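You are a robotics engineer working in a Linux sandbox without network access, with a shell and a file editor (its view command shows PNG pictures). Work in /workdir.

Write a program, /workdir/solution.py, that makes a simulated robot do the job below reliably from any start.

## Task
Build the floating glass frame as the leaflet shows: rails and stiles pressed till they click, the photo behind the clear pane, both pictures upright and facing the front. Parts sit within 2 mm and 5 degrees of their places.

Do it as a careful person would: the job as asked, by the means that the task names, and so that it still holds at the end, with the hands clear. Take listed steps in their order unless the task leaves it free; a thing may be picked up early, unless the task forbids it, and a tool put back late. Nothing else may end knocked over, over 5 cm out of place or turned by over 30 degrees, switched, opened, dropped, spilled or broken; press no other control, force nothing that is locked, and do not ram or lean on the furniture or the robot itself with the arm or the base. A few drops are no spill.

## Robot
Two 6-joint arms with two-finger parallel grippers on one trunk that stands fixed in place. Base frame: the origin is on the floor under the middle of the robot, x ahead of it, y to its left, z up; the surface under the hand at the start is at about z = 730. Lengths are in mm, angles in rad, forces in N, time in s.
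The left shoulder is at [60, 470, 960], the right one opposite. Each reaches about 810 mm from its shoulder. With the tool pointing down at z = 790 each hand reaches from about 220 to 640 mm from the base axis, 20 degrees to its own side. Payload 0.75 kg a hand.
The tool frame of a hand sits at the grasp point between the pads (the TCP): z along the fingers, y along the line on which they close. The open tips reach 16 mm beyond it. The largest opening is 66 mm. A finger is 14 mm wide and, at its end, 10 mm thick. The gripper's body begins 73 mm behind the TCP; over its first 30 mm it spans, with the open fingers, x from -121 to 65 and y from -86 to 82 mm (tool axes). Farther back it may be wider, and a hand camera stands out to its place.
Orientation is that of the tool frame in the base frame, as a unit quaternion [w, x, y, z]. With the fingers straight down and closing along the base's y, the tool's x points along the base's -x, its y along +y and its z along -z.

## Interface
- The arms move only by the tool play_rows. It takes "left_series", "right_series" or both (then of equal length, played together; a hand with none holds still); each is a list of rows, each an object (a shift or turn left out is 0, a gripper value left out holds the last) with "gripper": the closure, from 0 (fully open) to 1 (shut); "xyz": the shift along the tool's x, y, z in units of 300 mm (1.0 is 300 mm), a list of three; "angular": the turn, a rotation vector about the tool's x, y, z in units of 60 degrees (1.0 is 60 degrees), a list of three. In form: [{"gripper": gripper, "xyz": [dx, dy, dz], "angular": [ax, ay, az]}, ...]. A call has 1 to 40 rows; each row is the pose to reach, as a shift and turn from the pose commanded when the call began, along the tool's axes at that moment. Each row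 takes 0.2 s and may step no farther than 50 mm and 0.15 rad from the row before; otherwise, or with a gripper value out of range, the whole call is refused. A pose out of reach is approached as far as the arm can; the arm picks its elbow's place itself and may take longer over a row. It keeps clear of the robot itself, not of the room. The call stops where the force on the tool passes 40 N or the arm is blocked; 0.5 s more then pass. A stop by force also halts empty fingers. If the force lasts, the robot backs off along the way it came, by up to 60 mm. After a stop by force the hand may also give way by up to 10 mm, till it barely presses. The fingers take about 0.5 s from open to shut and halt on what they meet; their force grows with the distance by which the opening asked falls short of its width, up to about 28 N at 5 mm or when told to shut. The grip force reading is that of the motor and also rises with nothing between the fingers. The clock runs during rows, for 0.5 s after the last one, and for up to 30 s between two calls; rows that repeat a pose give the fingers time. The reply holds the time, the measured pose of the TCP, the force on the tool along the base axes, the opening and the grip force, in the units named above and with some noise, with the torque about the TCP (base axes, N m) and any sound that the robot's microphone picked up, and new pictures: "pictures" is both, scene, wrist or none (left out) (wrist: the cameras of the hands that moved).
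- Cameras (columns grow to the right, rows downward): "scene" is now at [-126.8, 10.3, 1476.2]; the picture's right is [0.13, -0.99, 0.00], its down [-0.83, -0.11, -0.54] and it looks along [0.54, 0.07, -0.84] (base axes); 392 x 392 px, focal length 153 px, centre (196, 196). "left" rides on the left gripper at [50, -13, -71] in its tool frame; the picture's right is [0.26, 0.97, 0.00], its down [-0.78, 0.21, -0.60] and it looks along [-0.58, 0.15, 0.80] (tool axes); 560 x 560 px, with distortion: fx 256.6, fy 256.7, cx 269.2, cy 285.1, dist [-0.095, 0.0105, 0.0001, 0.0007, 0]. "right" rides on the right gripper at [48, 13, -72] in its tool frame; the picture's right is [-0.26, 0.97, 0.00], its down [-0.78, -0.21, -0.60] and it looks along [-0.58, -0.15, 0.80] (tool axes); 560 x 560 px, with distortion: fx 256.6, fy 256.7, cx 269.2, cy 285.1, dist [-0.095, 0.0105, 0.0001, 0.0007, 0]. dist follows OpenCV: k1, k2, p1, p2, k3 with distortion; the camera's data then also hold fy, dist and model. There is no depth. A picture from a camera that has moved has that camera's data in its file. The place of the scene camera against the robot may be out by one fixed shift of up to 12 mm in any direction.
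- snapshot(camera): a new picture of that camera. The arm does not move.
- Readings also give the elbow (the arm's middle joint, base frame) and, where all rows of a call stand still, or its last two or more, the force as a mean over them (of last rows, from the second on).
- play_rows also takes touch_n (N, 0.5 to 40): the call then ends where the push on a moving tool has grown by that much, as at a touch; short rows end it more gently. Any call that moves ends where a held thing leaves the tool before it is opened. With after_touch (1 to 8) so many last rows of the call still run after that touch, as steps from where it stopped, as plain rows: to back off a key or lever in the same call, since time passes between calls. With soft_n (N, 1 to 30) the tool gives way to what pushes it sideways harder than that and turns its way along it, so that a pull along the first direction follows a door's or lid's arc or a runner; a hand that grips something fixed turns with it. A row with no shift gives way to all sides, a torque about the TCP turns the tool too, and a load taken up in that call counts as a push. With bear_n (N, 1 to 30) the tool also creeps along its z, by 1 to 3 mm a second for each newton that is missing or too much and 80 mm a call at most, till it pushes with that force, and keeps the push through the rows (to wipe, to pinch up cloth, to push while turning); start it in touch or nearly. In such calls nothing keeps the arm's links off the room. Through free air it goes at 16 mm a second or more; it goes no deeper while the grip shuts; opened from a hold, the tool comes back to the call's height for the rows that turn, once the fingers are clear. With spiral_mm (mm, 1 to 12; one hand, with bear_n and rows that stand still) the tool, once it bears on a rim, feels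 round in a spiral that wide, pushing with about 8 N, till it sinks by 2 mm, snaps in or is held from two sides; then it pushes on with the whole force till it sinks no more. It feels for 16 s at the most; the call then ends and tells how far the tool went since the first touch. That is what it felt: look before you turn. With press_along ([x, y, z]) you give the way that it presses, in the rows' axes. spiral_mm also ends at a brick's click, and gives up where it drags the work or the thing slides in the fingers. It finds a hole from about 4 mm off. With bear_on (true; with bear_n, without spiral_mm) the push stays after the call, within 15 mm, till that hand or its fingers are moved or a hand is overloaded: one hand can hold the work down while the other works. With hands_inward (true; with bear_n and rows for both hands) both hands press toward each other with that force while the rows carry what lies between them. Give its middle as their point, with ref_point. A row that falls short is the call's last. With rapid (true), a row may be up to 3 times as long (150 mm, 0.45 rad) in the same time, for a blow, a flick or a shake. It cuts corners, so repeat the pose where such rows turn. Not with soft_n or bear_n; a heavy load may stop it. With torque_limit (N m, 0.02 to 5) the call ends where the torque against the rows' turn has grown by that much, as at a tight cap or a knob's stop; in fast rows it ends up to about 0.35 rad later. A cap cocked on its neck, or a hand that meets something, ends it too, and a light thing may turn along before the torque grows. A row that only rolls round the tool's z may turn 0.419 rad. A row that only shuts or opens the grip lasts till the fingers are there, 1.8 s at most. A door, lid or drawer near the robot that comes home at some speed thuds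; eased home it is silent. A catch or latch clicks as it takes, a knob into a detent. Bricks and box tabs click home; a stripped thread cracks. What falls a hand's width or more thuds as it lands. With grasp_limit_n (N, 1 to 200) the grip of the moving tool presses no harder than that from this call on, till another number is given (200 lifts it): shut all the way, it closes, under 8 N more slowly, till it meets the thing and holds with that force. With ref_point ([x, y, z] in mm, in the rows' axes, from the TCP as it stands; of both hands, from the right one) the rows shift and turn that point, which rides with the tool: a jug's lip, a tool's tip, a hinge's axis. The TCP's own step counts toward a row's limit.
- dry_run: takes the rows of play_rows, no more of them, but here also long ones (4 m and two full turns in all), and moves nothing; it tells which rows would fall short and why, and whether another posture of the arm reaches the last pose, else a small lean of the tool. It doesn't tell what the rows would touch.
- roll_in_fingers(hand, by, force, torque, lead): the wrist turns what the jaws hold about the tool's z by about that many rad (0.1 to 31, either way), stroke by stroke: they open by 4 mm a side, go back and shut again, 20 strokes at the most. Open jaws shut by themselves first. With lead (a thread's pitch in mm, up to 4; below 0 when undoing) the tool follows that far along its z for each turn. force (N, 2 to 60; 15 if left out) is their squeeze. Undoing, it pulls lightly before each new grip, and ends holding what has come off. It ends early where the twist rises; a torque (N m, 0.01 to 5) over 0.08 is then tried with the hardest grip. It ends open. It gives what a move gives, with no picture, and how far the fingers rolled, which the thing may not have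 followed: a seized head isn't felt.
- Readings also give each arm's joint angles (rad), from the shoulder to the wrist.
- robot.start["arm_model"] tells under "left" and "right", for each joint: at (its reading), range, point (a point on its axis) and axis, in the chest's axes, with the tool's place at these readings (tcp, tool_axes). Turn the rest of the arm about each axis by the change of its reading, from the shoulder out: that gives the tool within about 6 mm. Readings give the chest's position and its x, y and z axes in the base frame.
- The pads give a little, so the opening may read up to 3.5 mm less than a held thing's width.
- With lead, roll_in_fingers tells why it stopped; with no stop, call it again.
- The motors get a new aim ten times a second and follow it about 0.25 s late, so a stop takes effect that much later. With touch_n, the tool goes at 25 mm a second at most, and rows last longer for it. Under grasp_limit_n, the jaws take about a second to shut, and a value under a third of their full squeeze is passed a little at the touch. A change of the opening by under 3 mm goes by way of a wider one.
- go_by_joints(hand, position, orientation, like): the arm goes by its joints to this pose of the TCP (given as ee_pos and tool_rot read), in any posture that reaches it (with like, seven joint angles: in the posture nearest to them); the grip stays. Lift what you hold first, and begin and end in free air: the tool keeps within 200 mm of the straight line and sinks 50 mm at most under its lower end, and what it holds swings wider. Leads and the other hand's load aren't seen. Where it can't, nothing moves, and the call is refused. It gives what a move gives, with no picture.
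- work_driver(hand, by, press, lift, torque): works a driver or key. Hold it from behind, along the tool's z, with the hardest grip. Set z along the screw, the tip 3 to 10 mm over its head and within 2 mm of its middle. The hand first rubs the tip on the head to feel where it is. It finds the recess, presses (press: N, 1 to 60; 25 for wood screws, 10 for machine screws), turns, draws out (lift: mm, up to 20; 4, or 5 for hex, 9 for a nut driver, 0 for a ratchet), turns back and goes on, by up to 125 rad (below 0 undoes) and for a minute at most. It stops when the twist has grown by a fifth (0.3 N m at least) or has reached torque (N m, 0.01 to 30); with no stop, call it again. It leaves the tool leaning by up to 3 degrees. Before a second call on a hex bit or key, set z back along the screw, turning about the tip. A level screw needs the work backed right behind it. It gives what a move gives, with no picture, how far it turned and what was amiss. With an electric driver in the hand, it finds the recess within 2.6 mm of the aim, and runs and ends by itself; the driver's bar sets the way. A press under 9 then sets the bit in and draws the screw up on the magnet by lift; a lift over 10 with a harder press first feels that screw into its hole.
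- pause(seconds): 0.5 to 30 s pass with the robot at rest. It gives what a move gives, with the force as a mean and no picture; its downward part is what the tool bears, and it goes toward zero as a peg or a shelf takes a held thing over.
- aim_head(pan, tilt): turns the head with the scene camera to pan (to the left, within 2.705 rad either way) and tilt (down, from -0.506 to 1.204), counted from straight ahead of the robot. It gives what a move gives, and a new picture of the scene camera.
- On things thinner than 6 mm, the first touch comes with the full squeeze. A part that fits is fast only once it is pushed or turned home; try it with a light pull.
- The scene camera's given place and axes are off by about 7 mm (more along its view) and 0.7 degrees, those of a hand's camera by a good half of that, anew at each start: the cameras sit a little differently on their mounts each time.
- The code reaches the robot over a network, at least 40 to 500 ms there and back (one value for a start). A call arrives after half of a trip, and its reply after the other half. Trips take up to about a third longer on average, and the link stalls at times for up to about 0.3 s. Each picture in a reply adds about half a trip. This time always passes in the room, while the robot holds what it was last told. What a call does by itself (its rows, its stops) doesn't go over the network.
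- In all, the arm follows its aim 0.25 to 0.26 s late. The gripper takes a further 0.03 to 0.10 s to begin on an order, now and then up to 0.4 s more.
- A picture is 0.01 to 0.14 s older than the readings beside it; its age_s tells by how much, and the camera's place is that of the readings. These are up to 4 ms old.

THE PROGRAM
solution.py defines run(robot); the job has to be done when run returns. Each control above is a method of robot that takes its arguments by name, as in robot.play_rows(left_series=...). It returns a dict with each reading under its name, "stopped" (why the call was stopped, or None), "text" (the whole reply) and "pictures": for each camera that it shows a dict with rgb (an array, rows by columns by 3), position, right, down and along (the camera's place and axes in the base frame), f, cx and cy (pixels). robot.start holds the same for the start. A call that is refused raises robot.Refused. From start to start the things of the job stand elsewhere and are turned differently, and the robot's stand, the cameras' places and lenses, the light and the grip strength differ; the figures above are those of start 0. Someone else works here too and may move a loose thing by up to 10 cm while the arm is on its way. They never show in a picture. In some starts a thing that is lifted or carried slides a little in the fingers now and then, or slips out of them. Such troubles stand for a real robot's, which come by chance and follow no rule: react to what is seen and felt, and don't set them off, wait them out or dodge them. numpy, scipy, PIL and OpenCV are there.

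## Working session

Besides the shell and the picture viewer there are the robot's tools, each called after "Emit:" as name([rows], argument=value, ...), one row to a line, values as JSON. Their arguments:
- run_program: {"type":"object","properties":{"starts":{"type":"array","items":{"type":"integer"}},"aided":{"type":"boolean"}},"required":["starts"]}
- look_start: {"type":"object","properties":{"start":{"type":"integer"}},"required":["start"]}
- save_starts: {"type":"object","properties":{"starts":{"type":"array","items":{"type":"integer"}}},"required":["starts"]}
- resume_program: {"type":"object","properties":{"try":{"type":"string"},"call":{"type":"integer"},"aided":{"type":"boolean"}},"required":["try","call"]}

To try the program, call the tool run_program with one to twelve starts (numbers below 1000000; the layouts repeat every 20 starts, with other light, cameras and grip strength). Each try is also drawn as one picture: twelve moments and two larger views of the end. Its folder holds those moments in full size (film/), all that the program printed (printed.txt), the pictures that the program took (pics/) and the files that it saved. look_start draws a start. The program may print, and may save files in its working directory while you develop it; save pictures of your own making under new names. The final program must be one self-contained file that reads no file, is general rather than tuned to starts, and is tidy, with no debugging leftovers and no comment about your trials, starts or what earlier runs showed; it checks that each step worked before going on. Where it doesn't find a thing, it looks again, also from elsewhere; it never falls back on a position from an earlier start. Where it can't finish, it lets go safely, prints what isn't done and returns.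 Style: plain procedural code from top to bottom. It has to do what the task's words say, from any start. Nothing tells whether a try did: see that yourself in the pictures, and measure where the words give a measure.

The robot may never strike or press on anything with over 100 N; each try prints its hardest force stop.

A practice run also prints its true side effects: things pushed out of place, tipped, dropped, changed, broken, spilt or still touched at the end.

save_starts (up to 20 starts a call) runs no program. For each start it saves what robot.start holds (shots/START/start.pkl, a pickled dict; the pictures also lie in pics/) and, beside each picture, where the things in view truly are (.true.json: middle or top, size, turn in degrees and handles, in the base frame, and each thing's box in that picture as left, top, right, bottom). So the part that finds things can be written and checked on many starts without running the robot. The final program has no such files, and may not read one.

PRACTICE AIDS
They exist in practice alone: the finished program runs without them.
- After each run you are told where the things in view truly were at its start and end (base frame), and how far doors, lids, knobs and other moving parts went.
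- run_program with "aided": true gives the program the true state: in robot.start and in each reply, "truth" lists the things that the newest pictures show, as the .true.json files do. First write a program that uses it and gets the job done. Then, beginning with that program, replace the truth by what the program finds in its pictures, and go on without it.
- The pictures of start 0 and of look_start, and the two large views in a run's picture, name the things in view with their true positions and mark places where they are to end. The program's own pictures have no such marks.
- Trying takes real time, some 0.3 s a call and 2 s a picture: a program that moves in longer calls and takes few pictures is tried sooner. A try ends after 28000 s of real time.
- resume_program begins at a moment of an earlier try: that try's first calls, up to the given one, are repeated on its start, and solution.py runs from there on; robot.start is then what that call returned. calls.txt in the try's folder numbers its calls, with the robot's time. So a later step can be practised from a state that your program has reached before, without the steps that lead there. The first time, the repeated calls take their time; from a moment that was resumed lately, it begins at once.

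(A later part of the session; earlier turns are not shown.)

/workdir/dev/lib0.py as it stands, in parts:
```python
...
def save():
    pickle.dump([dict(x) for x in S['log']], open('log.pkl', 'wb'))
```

Emit:
run_program(starts=[0], aided=true)

```text
start 0: the program ran to its end; ended at 35 s after 18 calls; force stops 0; side effects: none; picture: runs/003_start0/film.png
truly, at the start (base frame, mm): sunset photo pane middle [443.0, 290.0, 816.0], turned -90.0 degrees; clear cover pane middle [518.0, 350.0, 816.0], turned -90.0 degrees; backdrop picture middle [538.0, -205.0, 850.0], turned -90.0 degrees; mortised bottom rail middle [395.0, 299.0, 751.0], turned -98.0 degrees; grooved stile middle [368.0, -132.0, 753.0], turned -88.0 degrees; grooved stile middle [360.0, -186.0, 753.0], turned -93.0 degrees; nailed top rail middle [412.0, -285.0, 747.0], turned -137.0 degrees; floating frame parts board middle [425.0, 50.0, 745.0], turned -90.0 degrees; weighted plinth middle [475.0, 50.0, 749.0], turned -90.0 degrees; round foot middle [520.0, -445.0, 739.0], turned -90.0 degrees
truly, at the end (base frame, mm): sunset photo pane middle [443.0, 290.0, 816.0], turned -90.0 degrees; clear cover pane middle [518.0, 350.0, 816.0], turned -90.0 degrees; backdrop picture middle [644.0, -318.0, 749.0], turned -95.0 degrees; mortised bottom rail middle [395.0, 299.0, 751.0], turned -98.0 degrees; grooved stile middle [368.0, -132.0, 753.0], turned -88.0 degrees; grooved stile middle [360.0, -187.0, 753.0], turned -93.0 degrees; nailed top rail middle [412.0, -285.0, 747.0], turned -137.0 degrees; round foot middle [520.0, -445.0, 739.0], turned -90.0 degrees; finial collar middle [520.0, -525.0, 735.0], turned -90.0 degrees; tapered stem middle [610.0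, -445.0, 741.0], turned -90.0 degrees; ball bead middle [520.0, -615.0, 744.0], turned -90.0 degrees; candle cup middle [610.0, -525.0, 747.0], turned -90.0 degrees; floating frame parts board middle [425.0, 50.0, 745.0], turned -90.0 degrees; spool spindle middle [700.0, -445.0, 745.0], turned -90.0 degrees; spacer ring middle [520.0, -695.0, 734.0], turned -90.0 degrees; vase spindle middle [700.0, -525.0, 756.0], turned -90.0 degrees
.709, 0.585]
right_elbow: [124.0, -425.1, 1254.2]
chest position: [0.1, 0.0, 960.1]
chest axes: [[1.0, 0.0, 0.0], [0.0, 1.0, 0.0], [0.0, 0.0, 1.0]]
head pan, tilt: [0.051, 0.801]
right cmd [ 500.  -20. 1000.] err [1.4 0.5 3.7] [0.04 0.2  0.25] F [-6.8, -9.0, -2.0] stop None
right cmd [600. -80. 950.] err [-2.   2.6  5.9] [ 0.32 -0.28  0.13] F [1.3, 1.1, 1.2] stop None
right cmd [600.  40. 950.] err [  0.7 -77.1  -9.6] [-1.    0.59 -0.29] F [0.0, 1.6, 1.7] stop None
right cmd [580. 130. 950.] err [  19.7 -162.6   -8.5] [-0.47  0.23 -0.07] F [-0.7, -1.0, -0.7] stop None
right cmd [600.  40. 880.] err [   8.2 -154.2  -18.1] [-1.2   1.46  1.11] F [-2.8, 1.9, -1.9] stop None
right cmd [ 600.  -70. 1020.] err [  19.6 -156.4  -20.1] [-0.56  1.31  0.14] F [6.9, 3.8, -0.8] stop None
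right cmd [470.   0. 900.] err [  19.7 -164.6    1.3] [ 0.11 -0.34 -0.23] F [-7.2, -4.3, -0.7] stop None
right cmd [470.  40. 820.] err [  18.1 -164.6    0.7] [-0.11  0.    0.23] F [-4.6, -4.9, 1.0] stop None
right cmd [ 370. -160.  870.] err [  17.5 -162.4   -9.2] [-0.23  1.03  0.23] F [4.8, 3.2, -1.4] stop None
right cmd [ 370. -160.  810.] err [  21.4 -160.8    4.4] [ 0.57 -0.92  0.  ] F [1.2, -0.2, 1.9] stop None
right cmd [ 400. -280.  820.] err [  19.  -158.9   -3.2] [0.57 0.34 0.23] F [-2.3, -0.4, -0.6] stop None
right cmd [ 400. -280. 1000.] err [  18.2 -160.5  -10.6] [0.69 1.72 0.34] F [0.4, 0.5, -2.8] stop None
left cmd [370. 300. 980.] err [2.1 0.2 6.2] [-0.92 -0.57 -0.11] F [0.8, -0.1, 2.4] stop None
left cmd [340. 300. 880.] err [ 1.6 -0.1 -3. ] [0.05 0.66 0.36] F [4.5, -3.0, -1.2] stop None
left cmd [ 340.  300. 1000.] err [-3.   0.4 -2.3] [-0.23  0.34 -0.11] F [-3.0, 2.1, -2.3] stop None
t: 34.8
left_ee_pos: [337.0, 300.4, 997.7]
left_tool_rot: [-0.003, 0.001, 1.0, -0.002]
left_contact_force: [-3.0, 2.1, -2.3]
left_torque: [-0.04, -0.1, 0.02]
left_opening: 65.8
left_gripper_force: 0.0
left_joint angles: [0.546, -0.089, 0.0, 1.883, 0.007, 1.349, 0.543]
left_elbow: [86.5, 454.8, 1267.7]
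right_ee_pos: [419.1, -441.0, 991.8]
right_tool_rot: [-0.011, -0.003, 1.0, 0.006]
right_contact_force: [1.7, 0.6, -1.5]
right_torque: [0.02, -0.05, 0.0]
right_opening: 66.1
right_gripper_force: 0.2
right_joint angles: [0.073, 0.042, 0.0, 1.751, 0.014, 1.372, 0.063]
right_elbow: [130.5, -464.4, 1257.6]
left joints allow a turn about the tool's z of: [3.491, -2.443]
chest position: [0.1, 0.0, 960.1]
chest axes: [[1.0, 0.0, 0.0], [0.0, 1.0, 0.0], [0.0, 0.0, 1.0]]
head pan, tilt: [0.051, 0.801]
```

```bash
cd /workdir; ls runs/003_start0 runs/003_start0/*/; head -c 4500 runs/003_start0/printed.txt | tail -c 3000; cat runs/003_start0/calls.txt | cut -c1-200
```

```text
runs/003_start0:
calls.txt
film
film.png
log.pkl
pics
printed.txt
solution.py

runs/003_start0/film/:
00_0s.png
01_4s.png
02_4s.png
03_11s.png
04_17s.png
05_17s.png
06_21s.png
07_21s.png
08_27s.png
09_33s.png
10_33s.png
11_35s.png

runs/003_start0/pics/:
000_left.json
000_left.png
000_right.json
000_right.png
000_scene.json
000_scene.png
003_scene.json
003_scene.png
004_right.json
004_right.png
005_right.json
005_right.png
006_right.json
006_right.png
008_right.json
008_right.png
009_right.json
009_right.png
012_right.json
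012_right.png
013_right.json
013_right.png
013_scene.json
013_scene.png
014_right.json
014_right.png
015_right.json
015_right.png
016_right.json
016_right.png
018_right.json
018_right.png
019_left.json
019_left.png
020_left.json
020_left.png
022_left.json
022_left.png
 1050.] err [ 1.1 -2.  -3.2] [ 0.    1.03 -0.11] F [5.6, -2.7, 1.7] stop None
t: 2.2
left_ee_pos: [351.1, 328.0, 1046.8]
left_tool_rot: [-0.009, 0.001, 1.0, 0.0]
left_contact_force: [5.6, -2.7, 1.7]
left_torque: [0.07, 0.12, 0.01]
left_opening: 65.8
left_gripper_force: 0.0
left_joint angles: [0.449, -0.106, 0.0, 1.738, 0.007, 1.525, 0.445]
left_elbow: [85.0, 457.6, 1263.6]
right_ee_pos: [369.4, -264.8, 1094.3]
right_tool_rot: [-0.004, -0.001, 1.0, -0.004]
right_contact_force: [1.5, 0.0, 0.8]
right_torque: [-0.01, 0.08, 0.03]
right_opening: 66.1
right_gripper_force: 0.0
right_joint angles: [0.588, 0.054, 0.0, 1.389, -0.002, 1.709, 0.585]
right_elbow: [124.0, -425.1, 1254.2]
left joints allow a turn about the tool's z of: [3.491, -2.618]
chest position: [0.1, 0.0, 960.1]
chest axes: [[1.0, 0.0, 0.0], [0.0, 1.0, 0.0], [0.0, 0.0, 1.0]]
head pan, tilt: [0.127, 0.997]
dict_keys(['stopped', 'text', 't', 'left_ee_pos', 'left_tool_rot', 'left_contact_force', 'left_torque', 'left_opening', 'left_gripper_force', 'left_joint angles', 'left_elbow', 'right_ee_pos', 'right_tool_rot', 'right_contact_force', 'right_torque', 'right_opening', 'right_gripper_force', 'right_joint angles', 'right_elbow', "left joints allow a turn about the tool's z of", 'chest position', 'chest axes', 'head pan, tilt', 'truth', 'pictures'])
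{'stopped': None, 'text': 'every row is in reach', 'every row is in reach': '', 'truth': [{'name': 'sunset photo pane', 'centre': [443.0, 290.0, 816.0], 'size': [105.0, 3.0, 146.0], 'yaw': -90.0, 'tilt': 1, 'foot_top_z': [743.0, 889.0]}, {'name': 'clear cover pane', 'centre': [518.0, 350.0, 816.0], 'size': [105.0, 3.0, 146.0], 'yaw': -90.0, 'tilt': 1, 'foot_top_z': [743.0, 889.0]}, {'name': 'backdrop picture', 'centre': [538.0, -205.0, 850.0], 'size': [180.0, 5.0, 215.0], 'yaw': -90.0, 'tilt': 1, 'foot_top_z': [743.0, 958.0]}, {'name': 'mortised bottom rail', 'centre': [395.0, 299.0, 751.0], 'size': [132.0, 28.0, 24.0], 'yaw': -98.0, 'tilt': 0, 'foot_top_z': [739.0, 763.0]}, {'name': 'grooved stile', 'centre': [368.0, -132.0, 753.0], 'size': [18.0, 28.0, 159.0], 'yaw': -88.0, 'tilt': 90, 'foot_top_z': [739.0, 767.0]}, {'name': 'grooved stile', 'centre': [360.0, -186.0, 753.0], 'size': [18.0, 28.0, 159.0], 'yaw': -93.0, 'tilt': 90, 'foot_top_z': [739.0, 767.0]}, {'name': 'nailed top rail', 'centre': [412.0, -285.0, 747.0], 'size': [132.0, 28.0, 17.0], 'yaw': -137.0, 'tilt': 0, 'foot_top_z': [739.0, 756.0]}, {'name': 'floating frame parts board', 'centre': [425.0, 50.0, 745.0], 'size': [800.0, 350.0, 31.0], 'yaw': -90.0, 'tilt': 0, 'foot_top_z': [730.0, 761.0]}, {'name': 'weighted plinth', 'centre': [475.0, 50.0, 749.0], 'size': [220.0, 110.0, 20.0], 'yaw': -90.0, 'tilt': 0, 'foot_top_z': [739.0, 759.0]}, {'name': 'round foot', 'centre': [520.0, -445.0, 739.0], 'size': [50.0, 50.0, 18.0], 'yaw': -90.0, 'tilt': 0, 'foot_top_z': [730.0, 748.0]}], 'pictures': {}}
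t: 4.1
left_ee_pos: [350.9, 328.3, 1046.7]
left_tool_rot: [-0.009, 0.001, 1.0, 0.0]
left_co1 2.2 s play_rows
2 2.6 s dry_run
3 4.1 s aim_head
4 7.0 s play_rows
5 9.1 s play_rows
6 10.7 s play_rows
7 11.9 s play_rows
8 14.1 s play_rows
9 16.3 s play_rows
10 18.8 s play_rows
11 20.7 s play_rows
12 23.3 s play_rows
13 25.0 s play_rows
14 27.0 s play_rows
15 29.3 s play_rows
16 31.0 s play_rows
17 32.9 s play_rows
18 34.8 s play_rows
```

View /workdir/runs/003_start0/film.png

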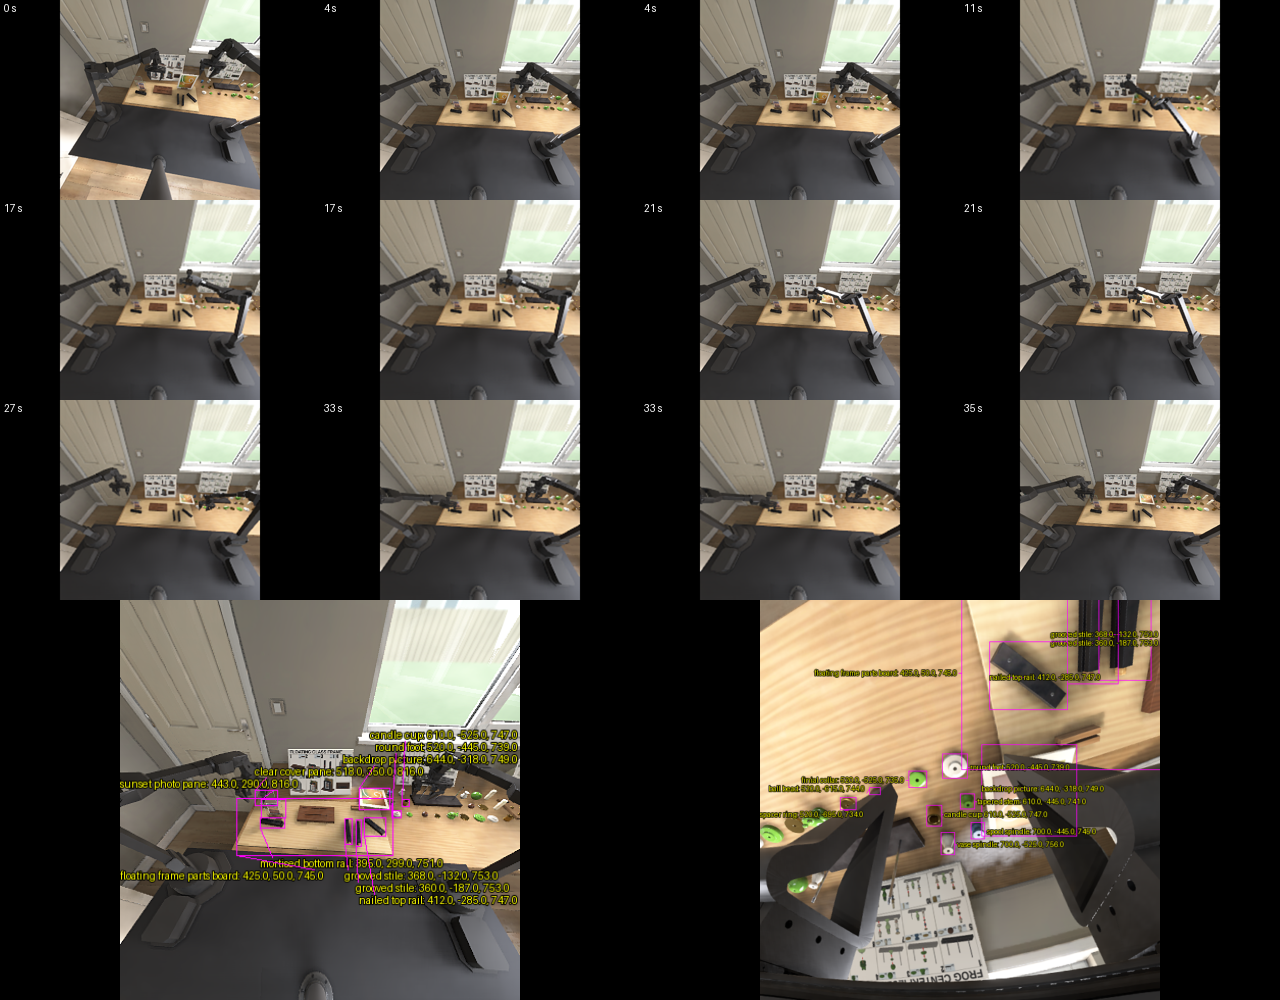

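```bash
cd /workdir; python3 -c "
import pickle
L=pickle.load(open('runs/003_start0/log.pkl','rb'))
for r in L[2:6]: print([l for l in r['text'].split('\n') if not l.startswith(('left_','chest','head'))])
from PIL import Image
W=Image.new('RGB',(1680,1120))
for i,n in enumerate(['004_right','005_right','006_right','008_right','009_right','012_right']):
    W.paste(Image.open(f'runs/003_start0/pics/{n}.png').rotate(180),((i%3)*560,(i//3)*560))
W.save('pics/a.png')
"
```

```text
['t: 9.1', 'right_ee_pos: [598.0, -77.4, 955.9]', 'right_tool_rot: [0.385, 0.0, 0.923, 0.003]', 'right_contact_force: [1.3, 1.1, 1.2]', 'right_torque: [-0.05, 0.09, -0.09]', 'right_opening: 66.1', 'right_gripper_force: 0.0', 'right_joint angles: [0.78, 0.808, 0.0, 0.855, -0.648, 0.96, 1.018]', 'right_elbow: [246.6, -287.9, 1123.1]', "right joints allow a turn about the tool's z of: [1.92, -4.014]"]
['t: 10.7', 'right_ee_pos: [600.7, -37.1, 940.4]', 'right_tool_rot: [0.378, -0.001, 0.926, -0.009]', 'right_contact_force: [0.0, 1.6, 1.7]', 'right_torque: [-0.07, 0.05, -0.05]', 'right_opening: 66.1', 'right_gripper_force: 0.1', 'right_joint angles: [0.827, 1.122, 0.0, 0.291, -0.595, 1.22, 0.887]', 'right_elbow: [261.6, -253.3, 1036.9]', 'right hand out of reach, approached as far as the arm can: row 2 (row 2: the arm is stretched; short by 35.0 mm and 0.0 rad)', "right joints allow a turn about the tool's z of: [2.094, -3.84]"]
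['t: 11.9', 'right_ee_pos: [599.7, -32.6, 941.5]', 'right_tool_rot: [0.381, -0.001, 0.925, -0.004]', 'right_contact_force: [-0.7, -1.0, -0.7]', 'right_torque: [0.07, -0.11, 0.05]', 'right_opening: 66.1', 'right_gripper_force: 0.0', 'right_joint angles: [0.833, 1.138, 0.0, 0.26, -0.593, 1.223, 0.887]', 'right_elbow: [261.1, -250.8, 1032.2]', 'right hand out of reach, approached as far as the arm can: row 1 (row 1: the arm is stretched; short by 28.0 mm and 0.0 rad)', "right joints allow a turn about the tool's z of: [2.094, -3.84]"]
['t: 14.1', 'right_ee_pos: [608.2, -114.2, 861.9]', 'right_tool_rot: [0.371, -0.013, 0.929, -0.006]', 'right_contact_force: [-2.8, 1.9, -1.9]', 'right_torque: [-0.23, -0.01, -0.36]', 'right_opening: 66.1', 'right_gripper_force: 0.2', 'right_joint angles: [0.714, 0.843, 0.0, 1.096, -0.747, 0.73, 1.134]', 'right_elbow: [258.7, -299.9, 1115.2]', "right joints allow a turn about the tool's z of: [1.92, -4.189]"]
```

View /workdir/pics/a.png

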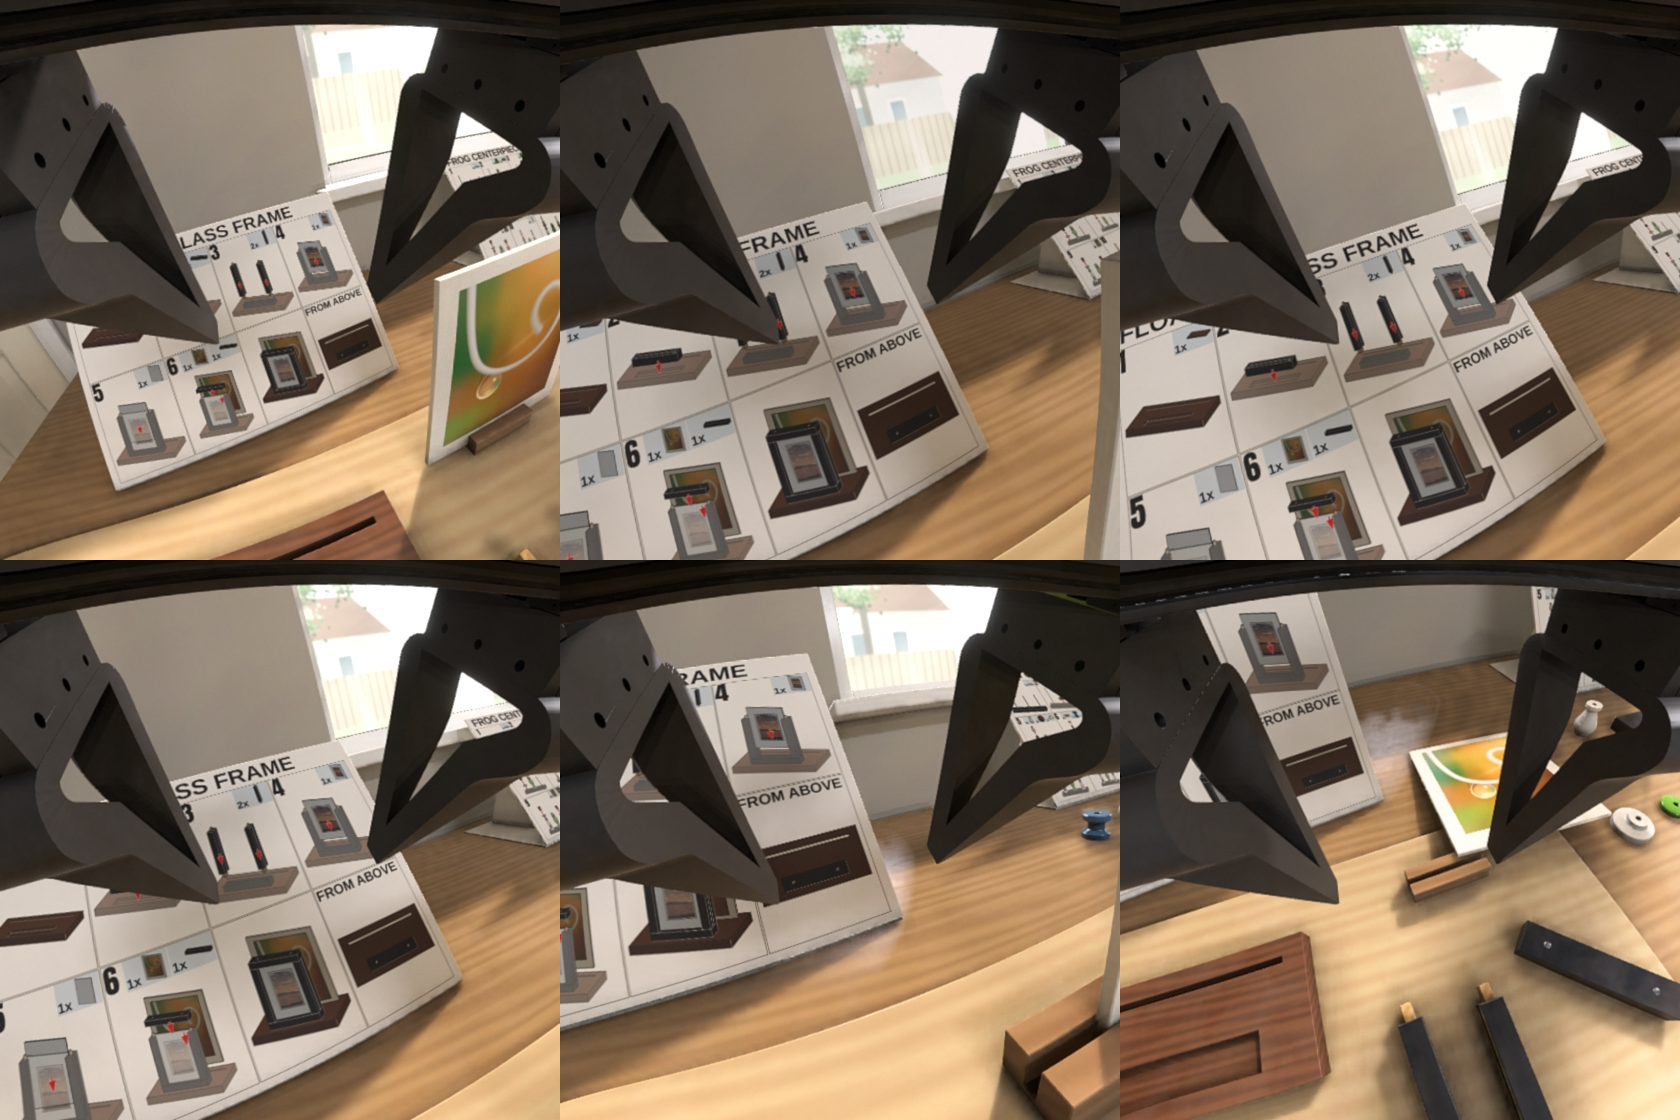

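```bash
cd /workdir && cat > dev/kin.py <<'E'
import numpy as np
from scipy.spatial.transform import Rotation as Rot
def rv(v): return Rot.from_rotvec(v).as_matrix()
def rz(a): c,s=np.cos(a),np.sin(a); return np.array([[c,-s,0],[s,c,0],[0,0,1.]])
def ry(a): c,s=np.cos(a),np.sin(a); return np.array([[c,0,s],[0,1.,0],[-s,0,c]])
def fk_poe(m,q):
    R=np.eye(3); p=np.zeros(3)
    for j in range(7):
        a=np.array(m['axis'][j]); 
        if not a.any(): continue
        Rj=rv(a/np.linalg.norm(a)*(q[j]-m['at'][j])); c=np.array(m['point'][j])
        p=p+R@(c-Rj@c); R=R@Rj
    return R@np.array(m['tcp'])+p+[0,0,960], R@np.array(m['tool_axes']).T
SH={'left':np.array([60,470,960.]),'right':np.array([60,-470,960.])}
SG={'left':-1,'right':1}
L1=np.hypot(300,60); A1=np.arctan2(60,300); L2=300.; L3=199.8
def fk(h,q):
    s=SG[h]
    R=rz(s*q[0])@ry(q[1]); p=SH[h]+R@[60,0,300]
    R=R@ry(q[3]); p=p+R@[0,0,L2]
    R=R@rz(s*q[4])@ry(q[5])@rz(s*q[6])
    return p+R@[0,0,L3],R
if __name__=='__main__':
    import pickle
    st=pickle.load(open('shots/0/start.pkl','rb'))
    rng=np.random.default_rng(0)
    for h in SH:
        for k in range(3):
            q=np.array(st['arm_model'][h]['at'])+rng.normal(size=7)*.5; q[2]=0
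            a,Ra=fk_poe(st['arm_model'][h],q); b,Rb=fk(h,q)
            print(h,np.round(a-b,2),np.round(Rot.from_matrix(Ra@Rb.T).as_rotvec(),3))
    for r in pickle.load(open('runs/003_start0/log.pkl','rb'))[::2]:
        for h in SH:
            b,Rb=fk(h,r[h+'_joint angles']); print(h,np.round(b-r[h+'_ee_pos'],2),end=' ')
        print()
E
python3 dev/kin.py
```

```text
left [-0.16  0.4   0.27] [ 0.    -0.001  0.001]
left [-0.02  0.53  0.04] [-0.001  0.001  0.   ]
left [-0.39  0.19  0.12] [ 0.    -0.001  0.001]
right [-0.08 -0.42  0.01] [ 0.001 -0.    -0.001]
right [-0.36 -0.19  0.18] [-0.    -0.001 -0.001]
right [-0.24 -0.47 -0.06] [-0.001  0.    -0.001]
left [ 0.43 -0.02 -0.26] right [-0.01  0.58  0.47] 
left [ 0.04 -0.19 -0.15] right [ 0.07  0.73 -0.11] 
left [ 0.42 -0.38 -0.25] right [ 0.03  0.26 -0.3 ] 
left [ 0.18 -0.19 -0.49] right [ 0.59 -0.27 -0.62] 
left [ 0.2  -0.45 -0.17] right [0.77 0.21 0.03] 
left [0.42 0.1  0.07] right [0.39 0.43 0.15] 
left [ 0.46 -0.22  0.32] right [ 0.4  -0.13  0.04] 
left [ 0.6  -0.66  0.48] right [ 0.4  -0.17 -0.25] 
```

```bash
cd /workdir && cat > dev/lib0.py <<'E'
import numpy as np, cv2, pickle, time
from scipy.spatial.transform import Rotation as Rot
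np.set_printoptions(precision=2, suppress=True, linewidth=200)
S = {}
def qR(q): return Rot.from_quat([q[1], q[2], q[3], q[0]]).as_matrix()
def rv(v): return Rot.from_rotvec(v).as_matrix()
def vr(R): return Rot.from_matrix(R).as_rotvec()
def Rx(d): return rv([np.radians(d), 0, 0])
def Ry(d): return rv([0, np.radians(d), 0])
def Rz(d): return rv([0, 0, np.radians(d)])
def rz(a): c,s=np.cos(a),np.sin(a); return np.array([[c,-s,0],[s,c,0],[0,0,1.]])
def ry(a): c,s=np.cos(a),np.sin(a); return np.array([[c,0,s],[0,1.,0],[-s,0,c]])
DOWN = np.diag([-1., 1, -1])
def ori(az, tilt, roll=0): return Rz(az) @ Ry(-tilt) @ DOWN @ Rz(roll)
SH={'left':np.array([60,470,960.]),'right':np.array([60,-470,960.])}
SG={'left':-1,'right':1}
L1=np.hypot(300,60); A1=np.arctan2(60,300); L2=300.; L3=199.8
LO=np.array([-3.054,-1.815,0,0.035,-3.054,-1.833,-3.054]); HI=np.array([3.054,1.222,0,3.107,3.054,2.199,3.054])
def fk(h,q):
    s=SG[h]
    R=rz(s*q[0])@ry(q[1]); p=SH[h]+R@[60,0,300]
    R=R@ry(q[3]); p=p+R@[0,0,L2]
    R=R@rz(s*q[4])@ry(q[5])@rz(s*q[6])
    return p+R@[0,0,L3],R
def ik_all(h,p,R):
    s=SG[h]; w=np.array(p,float)-L3*R[:,2]-SH[h]; d=np.linalg.norm(w)
    if d>L1+L2-1: return [],d
    hd=np.arctan2(w[1],w[0]); el=np.arctan2(np.hypot(w[0],w[1]),w[2])
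    a=np.arccos((L1**2+d*d-L2**2)/(2*L1*d)); b=np.arccos((L2**2+d*d-L1**2)/(2*L2*d))
    q1=el-a-A1; q3=el+b-q1
    M=(rz(hd)@ry(el+b)).T@R; out=[]
    for sg in (1,-1):
        q5=sg*np.arccos(np.clip(M[2,2],-1,1)); q4=np.arctan2(sg*M[1,2],sg*M[0,2]); q6=np.arctan2(sg*M[2,1],-sg*M[2,0])
        q=np.array([s*hd,q1,0,q3,s*q4,q5,s*q6])
        if (q>=LO).all() and (q<=HI).all(): out.append(q)
    return out,d
def meas(h, r=None):
    r = r or S['r']
    return np.array(r[h + '_ee_pos']), qR(r[h + '_tool_rot'])
def init(robot):
    S['robot'] = robot; S['r'] = robot.start; S['log'] = []
    for h in ('left', 'right'): S[h] = meas(h)
def rows_to(h, p, R, n=None, step=40., astep=0.13, grip=None, hold=0):
    p0, R0 = S[h]
    d = R0.T @ (np.array(p, float) - p0); w = Rot.from_matrix(R0.T @ R).as_rotvec()
    n = n or max(1, int(np.ceil(max(np.linalg.norm(d) / step, np.linalg.norm(w) / astep))))
    rows = []
    for i in list(range(1, n + 1)) + [n] * hold:
        row = {'xyz': list(d * i / n / 300), 'angular': list(w * i / n / (np.pi / 3))}
        if grip is not None: row['gripper'] = grip
        rows.append(row)
    return rows
def move(h, p, R, pictures=None, hold=1, grip=None, step=40., tag='', n=None, **kw):
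    p=np.array(p,float)
    qs,d=ik_all(h,p,R)
    if not qs: print('UNREACHABLE',h,p,d); return None
    if pictures: kw['pictures'] = pictures
    r = S['robot'].play_rows(**{h + '_series': rows_to(h, p, R, n=n, grip=grip, hold=hold, step=step)}, **kw)
    S['r'] = r; S[h] = (p, R)
    pm, Rm = meas(h)
    print(len(S['log']),tag,h, 'cmd', p, 'err', pm - p, np.degrees(vr(Rm @ R.T)), 'F', r[h + '_contact_force'], 'op',r[h+'_opening'], 'stop', r['stopped'])
    extra=[l for l in r['text'].split('\n') if not l.startswith(('left_','right_','chest','head','t:')) and 'joints allow' not in l]
    if extra: print('    ',extra)
    if r['stopped'] or 'out of reach' in r['text']: S[h]=(pm,Rm)
    r=dict(r); r['tag']=tag; r['cmd']=(h,p,R); S['log'].append(r)
    return r
def snap(c,tag=''):
    r=dict(S['robot'].snapshot(camera=c)); r['tag']=tag; 
    for k,v in S['r'].items(): r.setdefault(k,v)
    S['log'].append(r); return r
def view(h,T,az,tilt,d,roll=0,x=20,tag=''):
    R=ori(az,tilt,roll); return move(h,np.array(T,float)-R@[x,0,d],R,'wrist',tag=tag)
def save():
    pickle.dump([dict(x) for x in S['log']], open('log.pkl', 'wb'))
E
cat > dev/t2.py <<'E'
def run(robot):
    init(robot)
    move('right', [330, -330, 1050], DOWN)
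    # plinth
    view('left',[475,50,759],-45,15,150,tag='plinth')
    view('left',[475,50,759],-45,15,70,tag='plinth')
    view('left',[460,110,759],-45,10,40,tag='plinth')
    view('left',[470,50,759],0,30,70,tag='plinth')
    view('left',[470,20,759],-80,30,70,tag='plinth')
    # leaflet
    view('left',[520,80,950],-20,40,0,tag='leaf',x=0)
    view('left',[620,120,920],-20,40,0,tag='leaf',x=0)
    view('left',[620,40,900],-30,45,0,tag='leaf',x=0)
    view('left',[630,0,860],-30,50,0,tag='leaf',x=0)
    view('left',[450,80,1000],-20,30,0,tag='leaf',x=0)
    # panes from above and the side
    view('left',[450,200,1000],0,0,0,tag='pane',x=0)
    view('left',[443,290,889],0,0,50,tag='pane')
    view('left',[518,350,889],0,0,50,tag='pane')
    view('left',[330,300,950],0,0,0,tag='pane',x=0)
    view('left',[350,300,850],0,0,0,tag='rail',x=0)
    view('left',[370,300,800],0,0,0,tag='rail',x=0)
    view('left',[340,360,820],0,20,0,tag='pane',x=0)
    view('left',[340,300,1000],0,0,0,tag='up',x=0)
    # right
    view('right',[368,-160,767],0,0,100,tag='stile')
    view('right',[300,-160,767],0,0,40,tag='stile')
    view('right',[440,-160,767],0,0,40,tag='stile')
    view('right',[368,-186,755],90,45,50,tag='stile')
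    view('right',[368,-132,755],90,30,50,tag='stile')
    view('right',[300,-160,755],0,35,40,tag='stile')
    view('right',[412,-285,756],0,0,50,tag='top')
    view('right',[440,-205,850],0,25,0,tag='backdrop',x=0)
    view('right',[380,-205,950],0,35,0,tag='backdrop',x=0)
    view('right',[380,-160,1000],0,0,0,tag='up',x=0)
    # hands
    move('right',[380,-120,950],ori(90,60),tag='hand')
    move('left',[380,120,950],ori(0,0),tag='hand')
    snap('right','hand')
    move('left',[380,120,950],ori(-90,0),tag='hand',grip=1.0)
    snap('right','hand'); snap('left','closed')
    save()
E
cat dev/lib0.py dev/t2.py > solution.py; cat > dev/sheet.py <<'E'
import sys,pickle,numpy as np,cv2
# sheet.py run idx... : montage of logged pictures (turned upright)
run=sys.argv[1]; L=pickle.load(open(f'{run}/log.pkl','rb'))
ims=[]
for a in sys.argv[2:]:
    i=int(a)
    for c,p in L[i]['pictures'].items():
        im=p['rgb'][...,::-1].copy()
        if c!='scene': im=im[::-1,::-1].copy()
        else: im=cv2.resize(im,(560,560))
        cv2.putText(im,f'{i} {c} {L[i]["tag"]}',(5,20),0,0.6,(0,255,255),1); ims.append(im)
n=len(ims); w=3 if n>4 or n==3 else 2
while len(ims)%w: ims.append(np.zeros_like(ims[0]))
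cv2.imwrite('pics/a.png',np.vstack([np.hstack(ims[i:i+w]) for i in range(0,len(ims),w)]))
E
```

```text
(no output)
```

Emit:
run_program(starts=[0])

```text
start 0: the program ran to its end; ended at 77 s after 35 calls; force stops 0; side effects: none; picture: runs/004_start0/film.png
truly, at the start (base frame, mm): sunset photo pane middle [443.0, 290.0, 816.0], turned -90.0 degrees; clear cover pane middle [518.0, 350.0, 816.0], turned -90.0 degrees; backdrop picture middle [538.0, -205.0, 850.0], turned -90.0 degrees; mortised bottom rail middle [395.0, 299.0, 751.0], turned -98.0 degrees; grooved stile middle [368.0, -132.0, 753.0], turned -88.0 degrees; grooved stile middle [360.0, -186.0, 753.0], turned -93.0 degrees; nailed top rail middle [412.0, -285.0, 747.0], turned -137.0 degrees; floating frame parts board middle [425.0, 50.0, 745.0], turned -90.0 degrees; weighted plinth middle [475.0, 50.0, 749.0], turned -90.0 degrees; round foot middle [520.0, -445.0, 739.0], turned -90.0 degrees
truly, at the end (base frame, mm): sunset photo pane middle [451.0, 287.0, 816.0], turned -88.0 degrees; clear cover pane middle [522.0, 349.0, 816.0], turned -88.0 degrees; backdrop picture middle [557.0, -205.0, 850.0], turned -88.0 degrees; mortised bottom rail middle [401.0, 295.0, 751.0], turned -96.0 degrees; grooved stile middle [385.0, -137.0, 753.0], turned -87.0 degrees; grooved stile middle [378.0, -191.0, 753.0], turned -92.0 degrees; nailed top rail middle [433.0, -288.0, 747.0], turned -136.0 degrees; floating frame parts board middle [438.0, 47.0, 745.0], turned -88.0 degrees; weighted plinth middle [487.0, 48.0, 749.0], turned -88.0 degrees; floating glass frame leaflet middle [756.0, 41.0, 863.0], turned -86.0 degrees; round foot middle [520.0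, -445.0, 739.0], turned -90.0 degrees
 None
12 pane left cmd [463. 290. 939.] err [  0.3  -2.5 -11.7] [-0.11  1.6   0.11] F [6.1, -3.3, -0.2] op 65.8 stop None
13 pane left cmd [538. 350. 939.] err [-0.1 -2.3 -0.6] [-1.03  0.11  0.11] F [-7.4, 2.2, -1.3] op 65.8 stop None
14 pane left cmd [330. 300. 950.] err [ 1.3  0.7 -4.2] [-0.11  1.03 -0.23] F [5.1, -2.4, -0.4] op 65.8 stop None
15 rail left cmd [350. 300. 850.] err [ 0.5 -3.1  6.1] [-1.03 -0.57 -0.11] F [1.1, -0.9, 2.5] op 65.8 stop None
16 rail left cmd [370. 300. 800.] err [-3.2 -2.   3.5] [-0.57  0.11 -0.11] F [-2.7, 2.5, 1.7] op 65.8 stop None
17 pane left cmd [340. 360. 820.] err [-1.8 -2.1 -3.4] [-0.23  0.89 -0.04] F [4.0, -1.6, -3.4] op 65.8 stop None
18 up left cmd [ 340.  300. 1000.] err [-2.6  4.1  1.7] [-0.69 -0.11  0.23] F [-4.0, 2.3, -1.3] op 65.8 stop None
19 stile right cmd [ 388. -160.  867.] err [ 0.2 -2.2  3.5] [ 0.    0.   -0.11] F [-4.7, -4.0, 0.6] op 66.1 stop None
20 stile right cmd [ 320. -160.  807.] err [4.5 1.5 2.6] [ 0.11 -0.34 -0.23] F [1.3, 1.4, 0.1] op 66.1 stop None
21 stile right cmd [ 460. -160.  807.] err [-4.4  5.1  5.7] [ 0.34 -0.11  0.46] F [-11.3, -4.6, 2.5] op 66.1 stop None
22 stile right cmd [ 368.   -207.21  804.5 ] err [3.1  4.01 5.5 ] [ 0.33 -0.7  -0.2 ] F [-0.1, 0.9, 1.7] op 66.1 stop None
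23 stile right cmd [ 368.   -139.68  808.3 ] err [ 1.   -0.72  4.1 ] [ 0.1  -0.1   0.06] F [-4.0, -2.9, 1.8] op 66.1 stop None
24 stile right cmd [ 293.44 -160.    799.24] err [44.16 10.1  -3.84] [-2.16  2.95 51.42] F [3.2, 2.9, -2.6] op 66.1 stop None
     ["right hand out of reach, approached as far as the arm can: row 6 (row 6: the arm can't take that pose from this posture; short by 2.0 mm and 0.052 rad)"]
25 top right cmd [ 432. -285.  806.] err [-3.   4.3 12.3] [ 0.69 -1.03  0.46] F [-4.5, -1.2, 0.5] op 66.1 stop None
26 backdrop right cmd [ 440. -205.  850.] err [-2.8 -0.7 -1.7] [-0.67  0.4  -0.15] F [4.8, 4.2, -3.3] op 66.1 stop None
27 backdrop right cmd [ 380. -205.  950.] err [-4.2  2.   2.7] [-0.18 -0.17 -0.18] F [3.1, 4.4, -0.4] op 66.1 stop None
28 up right cmd [ 380. -160. 1000.] err [-5.1 -0.8 12. ] [ 0.46 -1.03  0.23] F [-4.7, -3.2, -1.8] op 66.1 stop None
29 hand right cmd [ 380. -120.  950.] err [-5.8  0.5 12.3] [ 0.27 -1.13  0.01] F [-4.4, -1.9, 1.0] op 66.1 stop None
30 hand left cmd [380. 120. 950.] err [-0.8  0.1  3. ] [-0.57  0.   -0.11] F [-5.3, 5.7, -0.8] op 65.8 stop None
32 hand left cmd [380. 120. 950.] err [-0.8  0.4  3.4] [-0.32 -0.   -0.  ] F [-4.3, 5.9, -2.1] op 0.0 stop None
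```

```bash
cd /workdir; head -14 runs/004_start0/printed.txt | cut -c1-220; python3 dev/sheet.py runs/004_start0 1 2 3 4 5 7
```

```text
0  right cmd [ 330. -330. 1050.] err [ 1.5  1.7 -2.6] [-0.34  0.57 -0.34] F [4.5, 2.7, 1.4] op 66.1 stop None
1 plinth left cmd [461.21  63.79 909.07] err [-1.81  1.11  3.33] [-0.    0.32  0.01] F [-5.9, 5.5, -0.8] op 65.8 stop None
2 plinth left cmd [475.85  49.15 831.79] err [-0.65  0.55  3.11] [-0.05  0.23  0.17] F [-4.7, 5.8, 0.9] op 65.8 stop None
3 plinth left cmd [469.02 100.98 801.87] err [ -3.62   1.52 -18.97] [ 1.04  1.49 -0.08] F [6.4, -5.4, -2.7] op 65.8 stop None
4 plinth left cmd [452.32  50.   829.62] err [-1.42  1.9  -5.32] [ 0.28  0.57 -0.16] F [-1.1, 4.8, -0.9] op 65.8 stop None
5 plinth left cmd [466.93  37.41 829.62] err [-1.23 -1.31  3.68] [-0.11  0.02  0.15] F [-5.8, 4.5, 1.3] op 65.8 stop None
6 leaf left cmd [520.  80. 950.] err [ -1.    1.9 -21.4] [ 1.41  1.7  -0.19] F [0.3, 0.6, -2.6] op 65.8 stop None
7 leaf left cmd [620. 120. 920.] err [-3.  -0.6  2. ] [-0.48  0.16 -0.17] F [-7.5, 5.4, -0.2] op 65.8 stop None
8 leaf left cmd [620.  40. 900.] err [-1.1  2.   0.8] [-0.24  0.58  0.37] F [-7.3, 6.9, -0.8] op 65.8 stop None
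9 leaf left cmd [630.   0. 860.] err [-0.9  2.5  2. ] [0.14 0.65 0.18] F [-7.9, 8.0, 2.1] op 65.8 stop None
10 leaf left cmd [ 450.   80. 1000.] err [  2.2   0.3 -13. ] [0.87 0.93 0.04] F [4.0, -4.5, -0.2] op 65.8 stop None
11 pane left cmd [ 450.  200. 1000.] err [-0.1 -0.4  3.9] [-0.8  -0.23 -0.34] F [-7.3, 3.5, -2.1] op 65.8 stop None
12 pane left cmd [463. 290. 939.] err [  0.3  -2.5 -11.7] [-0.11  1.6   0.11] F [6.1, -3.3, -0.2] op 65.8 stop None
13 pane left cmd [538. 350. 939.] err [-0.1 -2.3 -0.6] [-1.03  0.11  0.11] F [-7.4, 2.2, -1.3] op 65.8 stop None
```

View /workdir/pics/a.png

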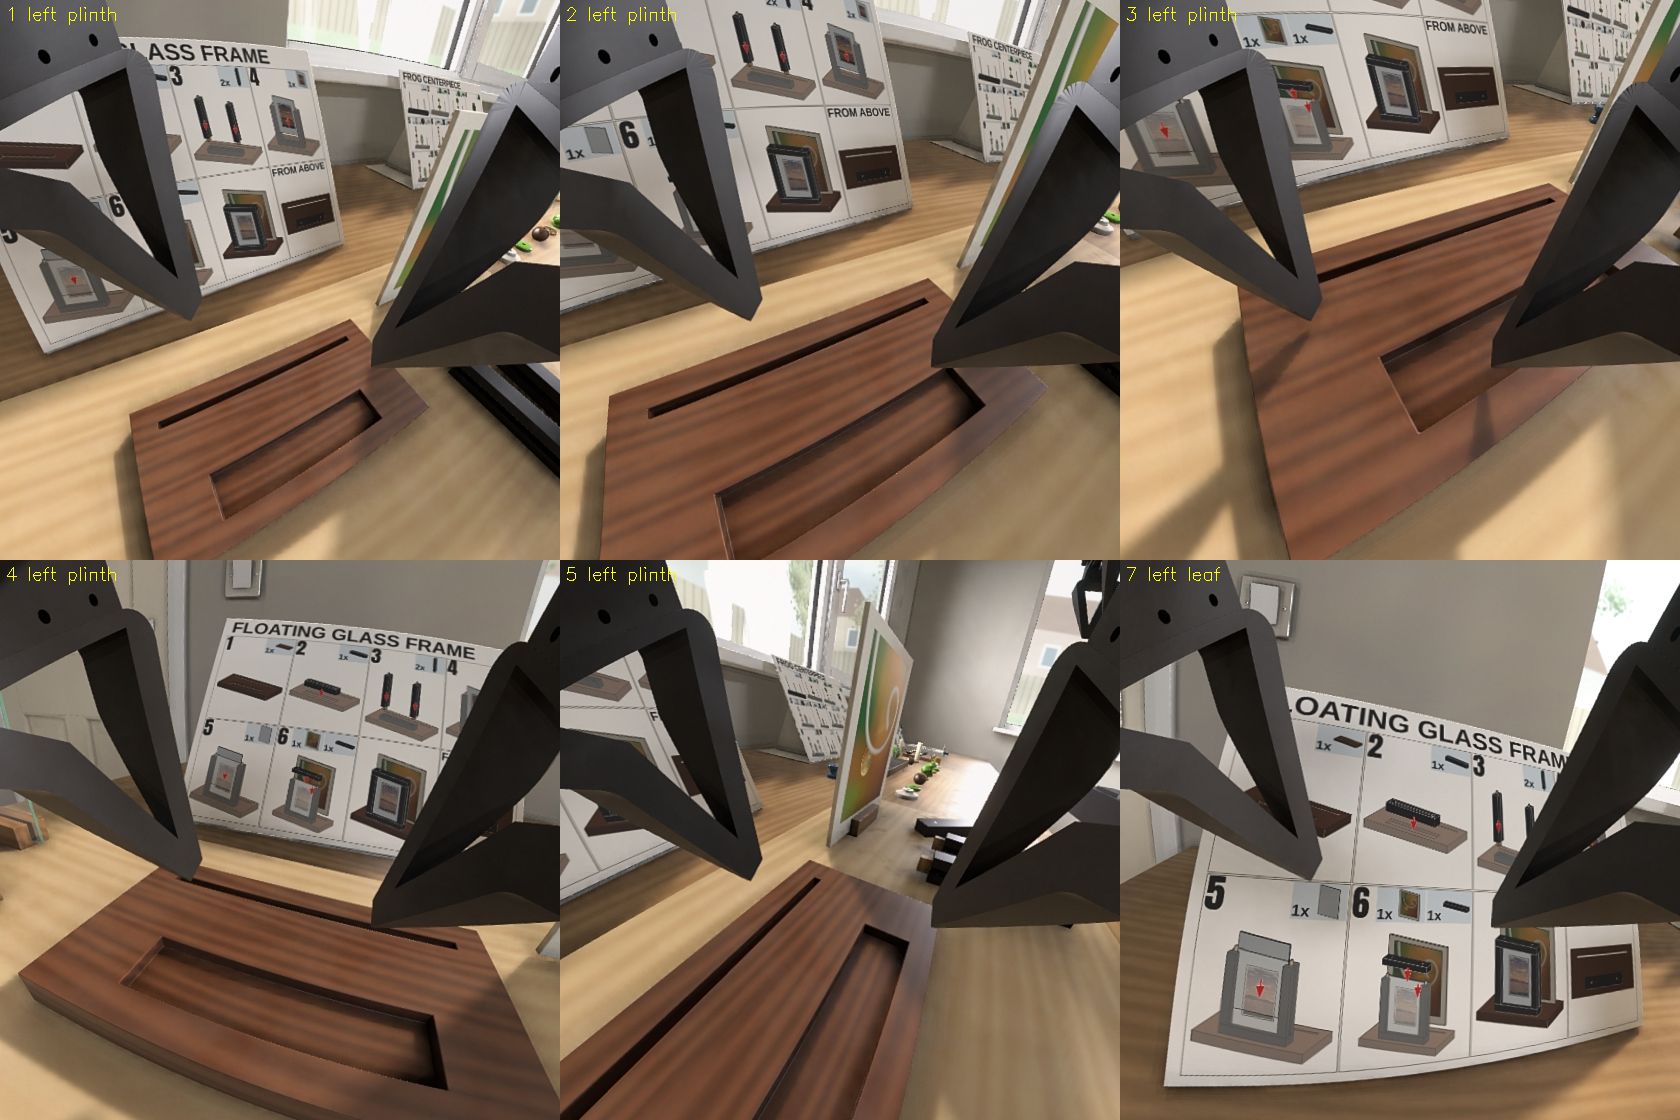

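```bash
cd /workdir; python3 -c "
import pickle,cv2,numpy as np
L=pickle.load(open('runs/004_start0/log.pkl','rb'))
a=[cv2.resize(L[i]['pictures']['left']['rgb'][::-1,::-1,::-1][160:560,0:480],None,fx=1.8,fy=1.8,interpolation=cv2.INTER_CUBIC) for i in (8,9)]
cv2.imwrite('pics/b.png',np.hstack(a))
"; python3 dev/sheet.py runs/004_start0 12 13 14 15 16 17
```

```text
(no output)
```

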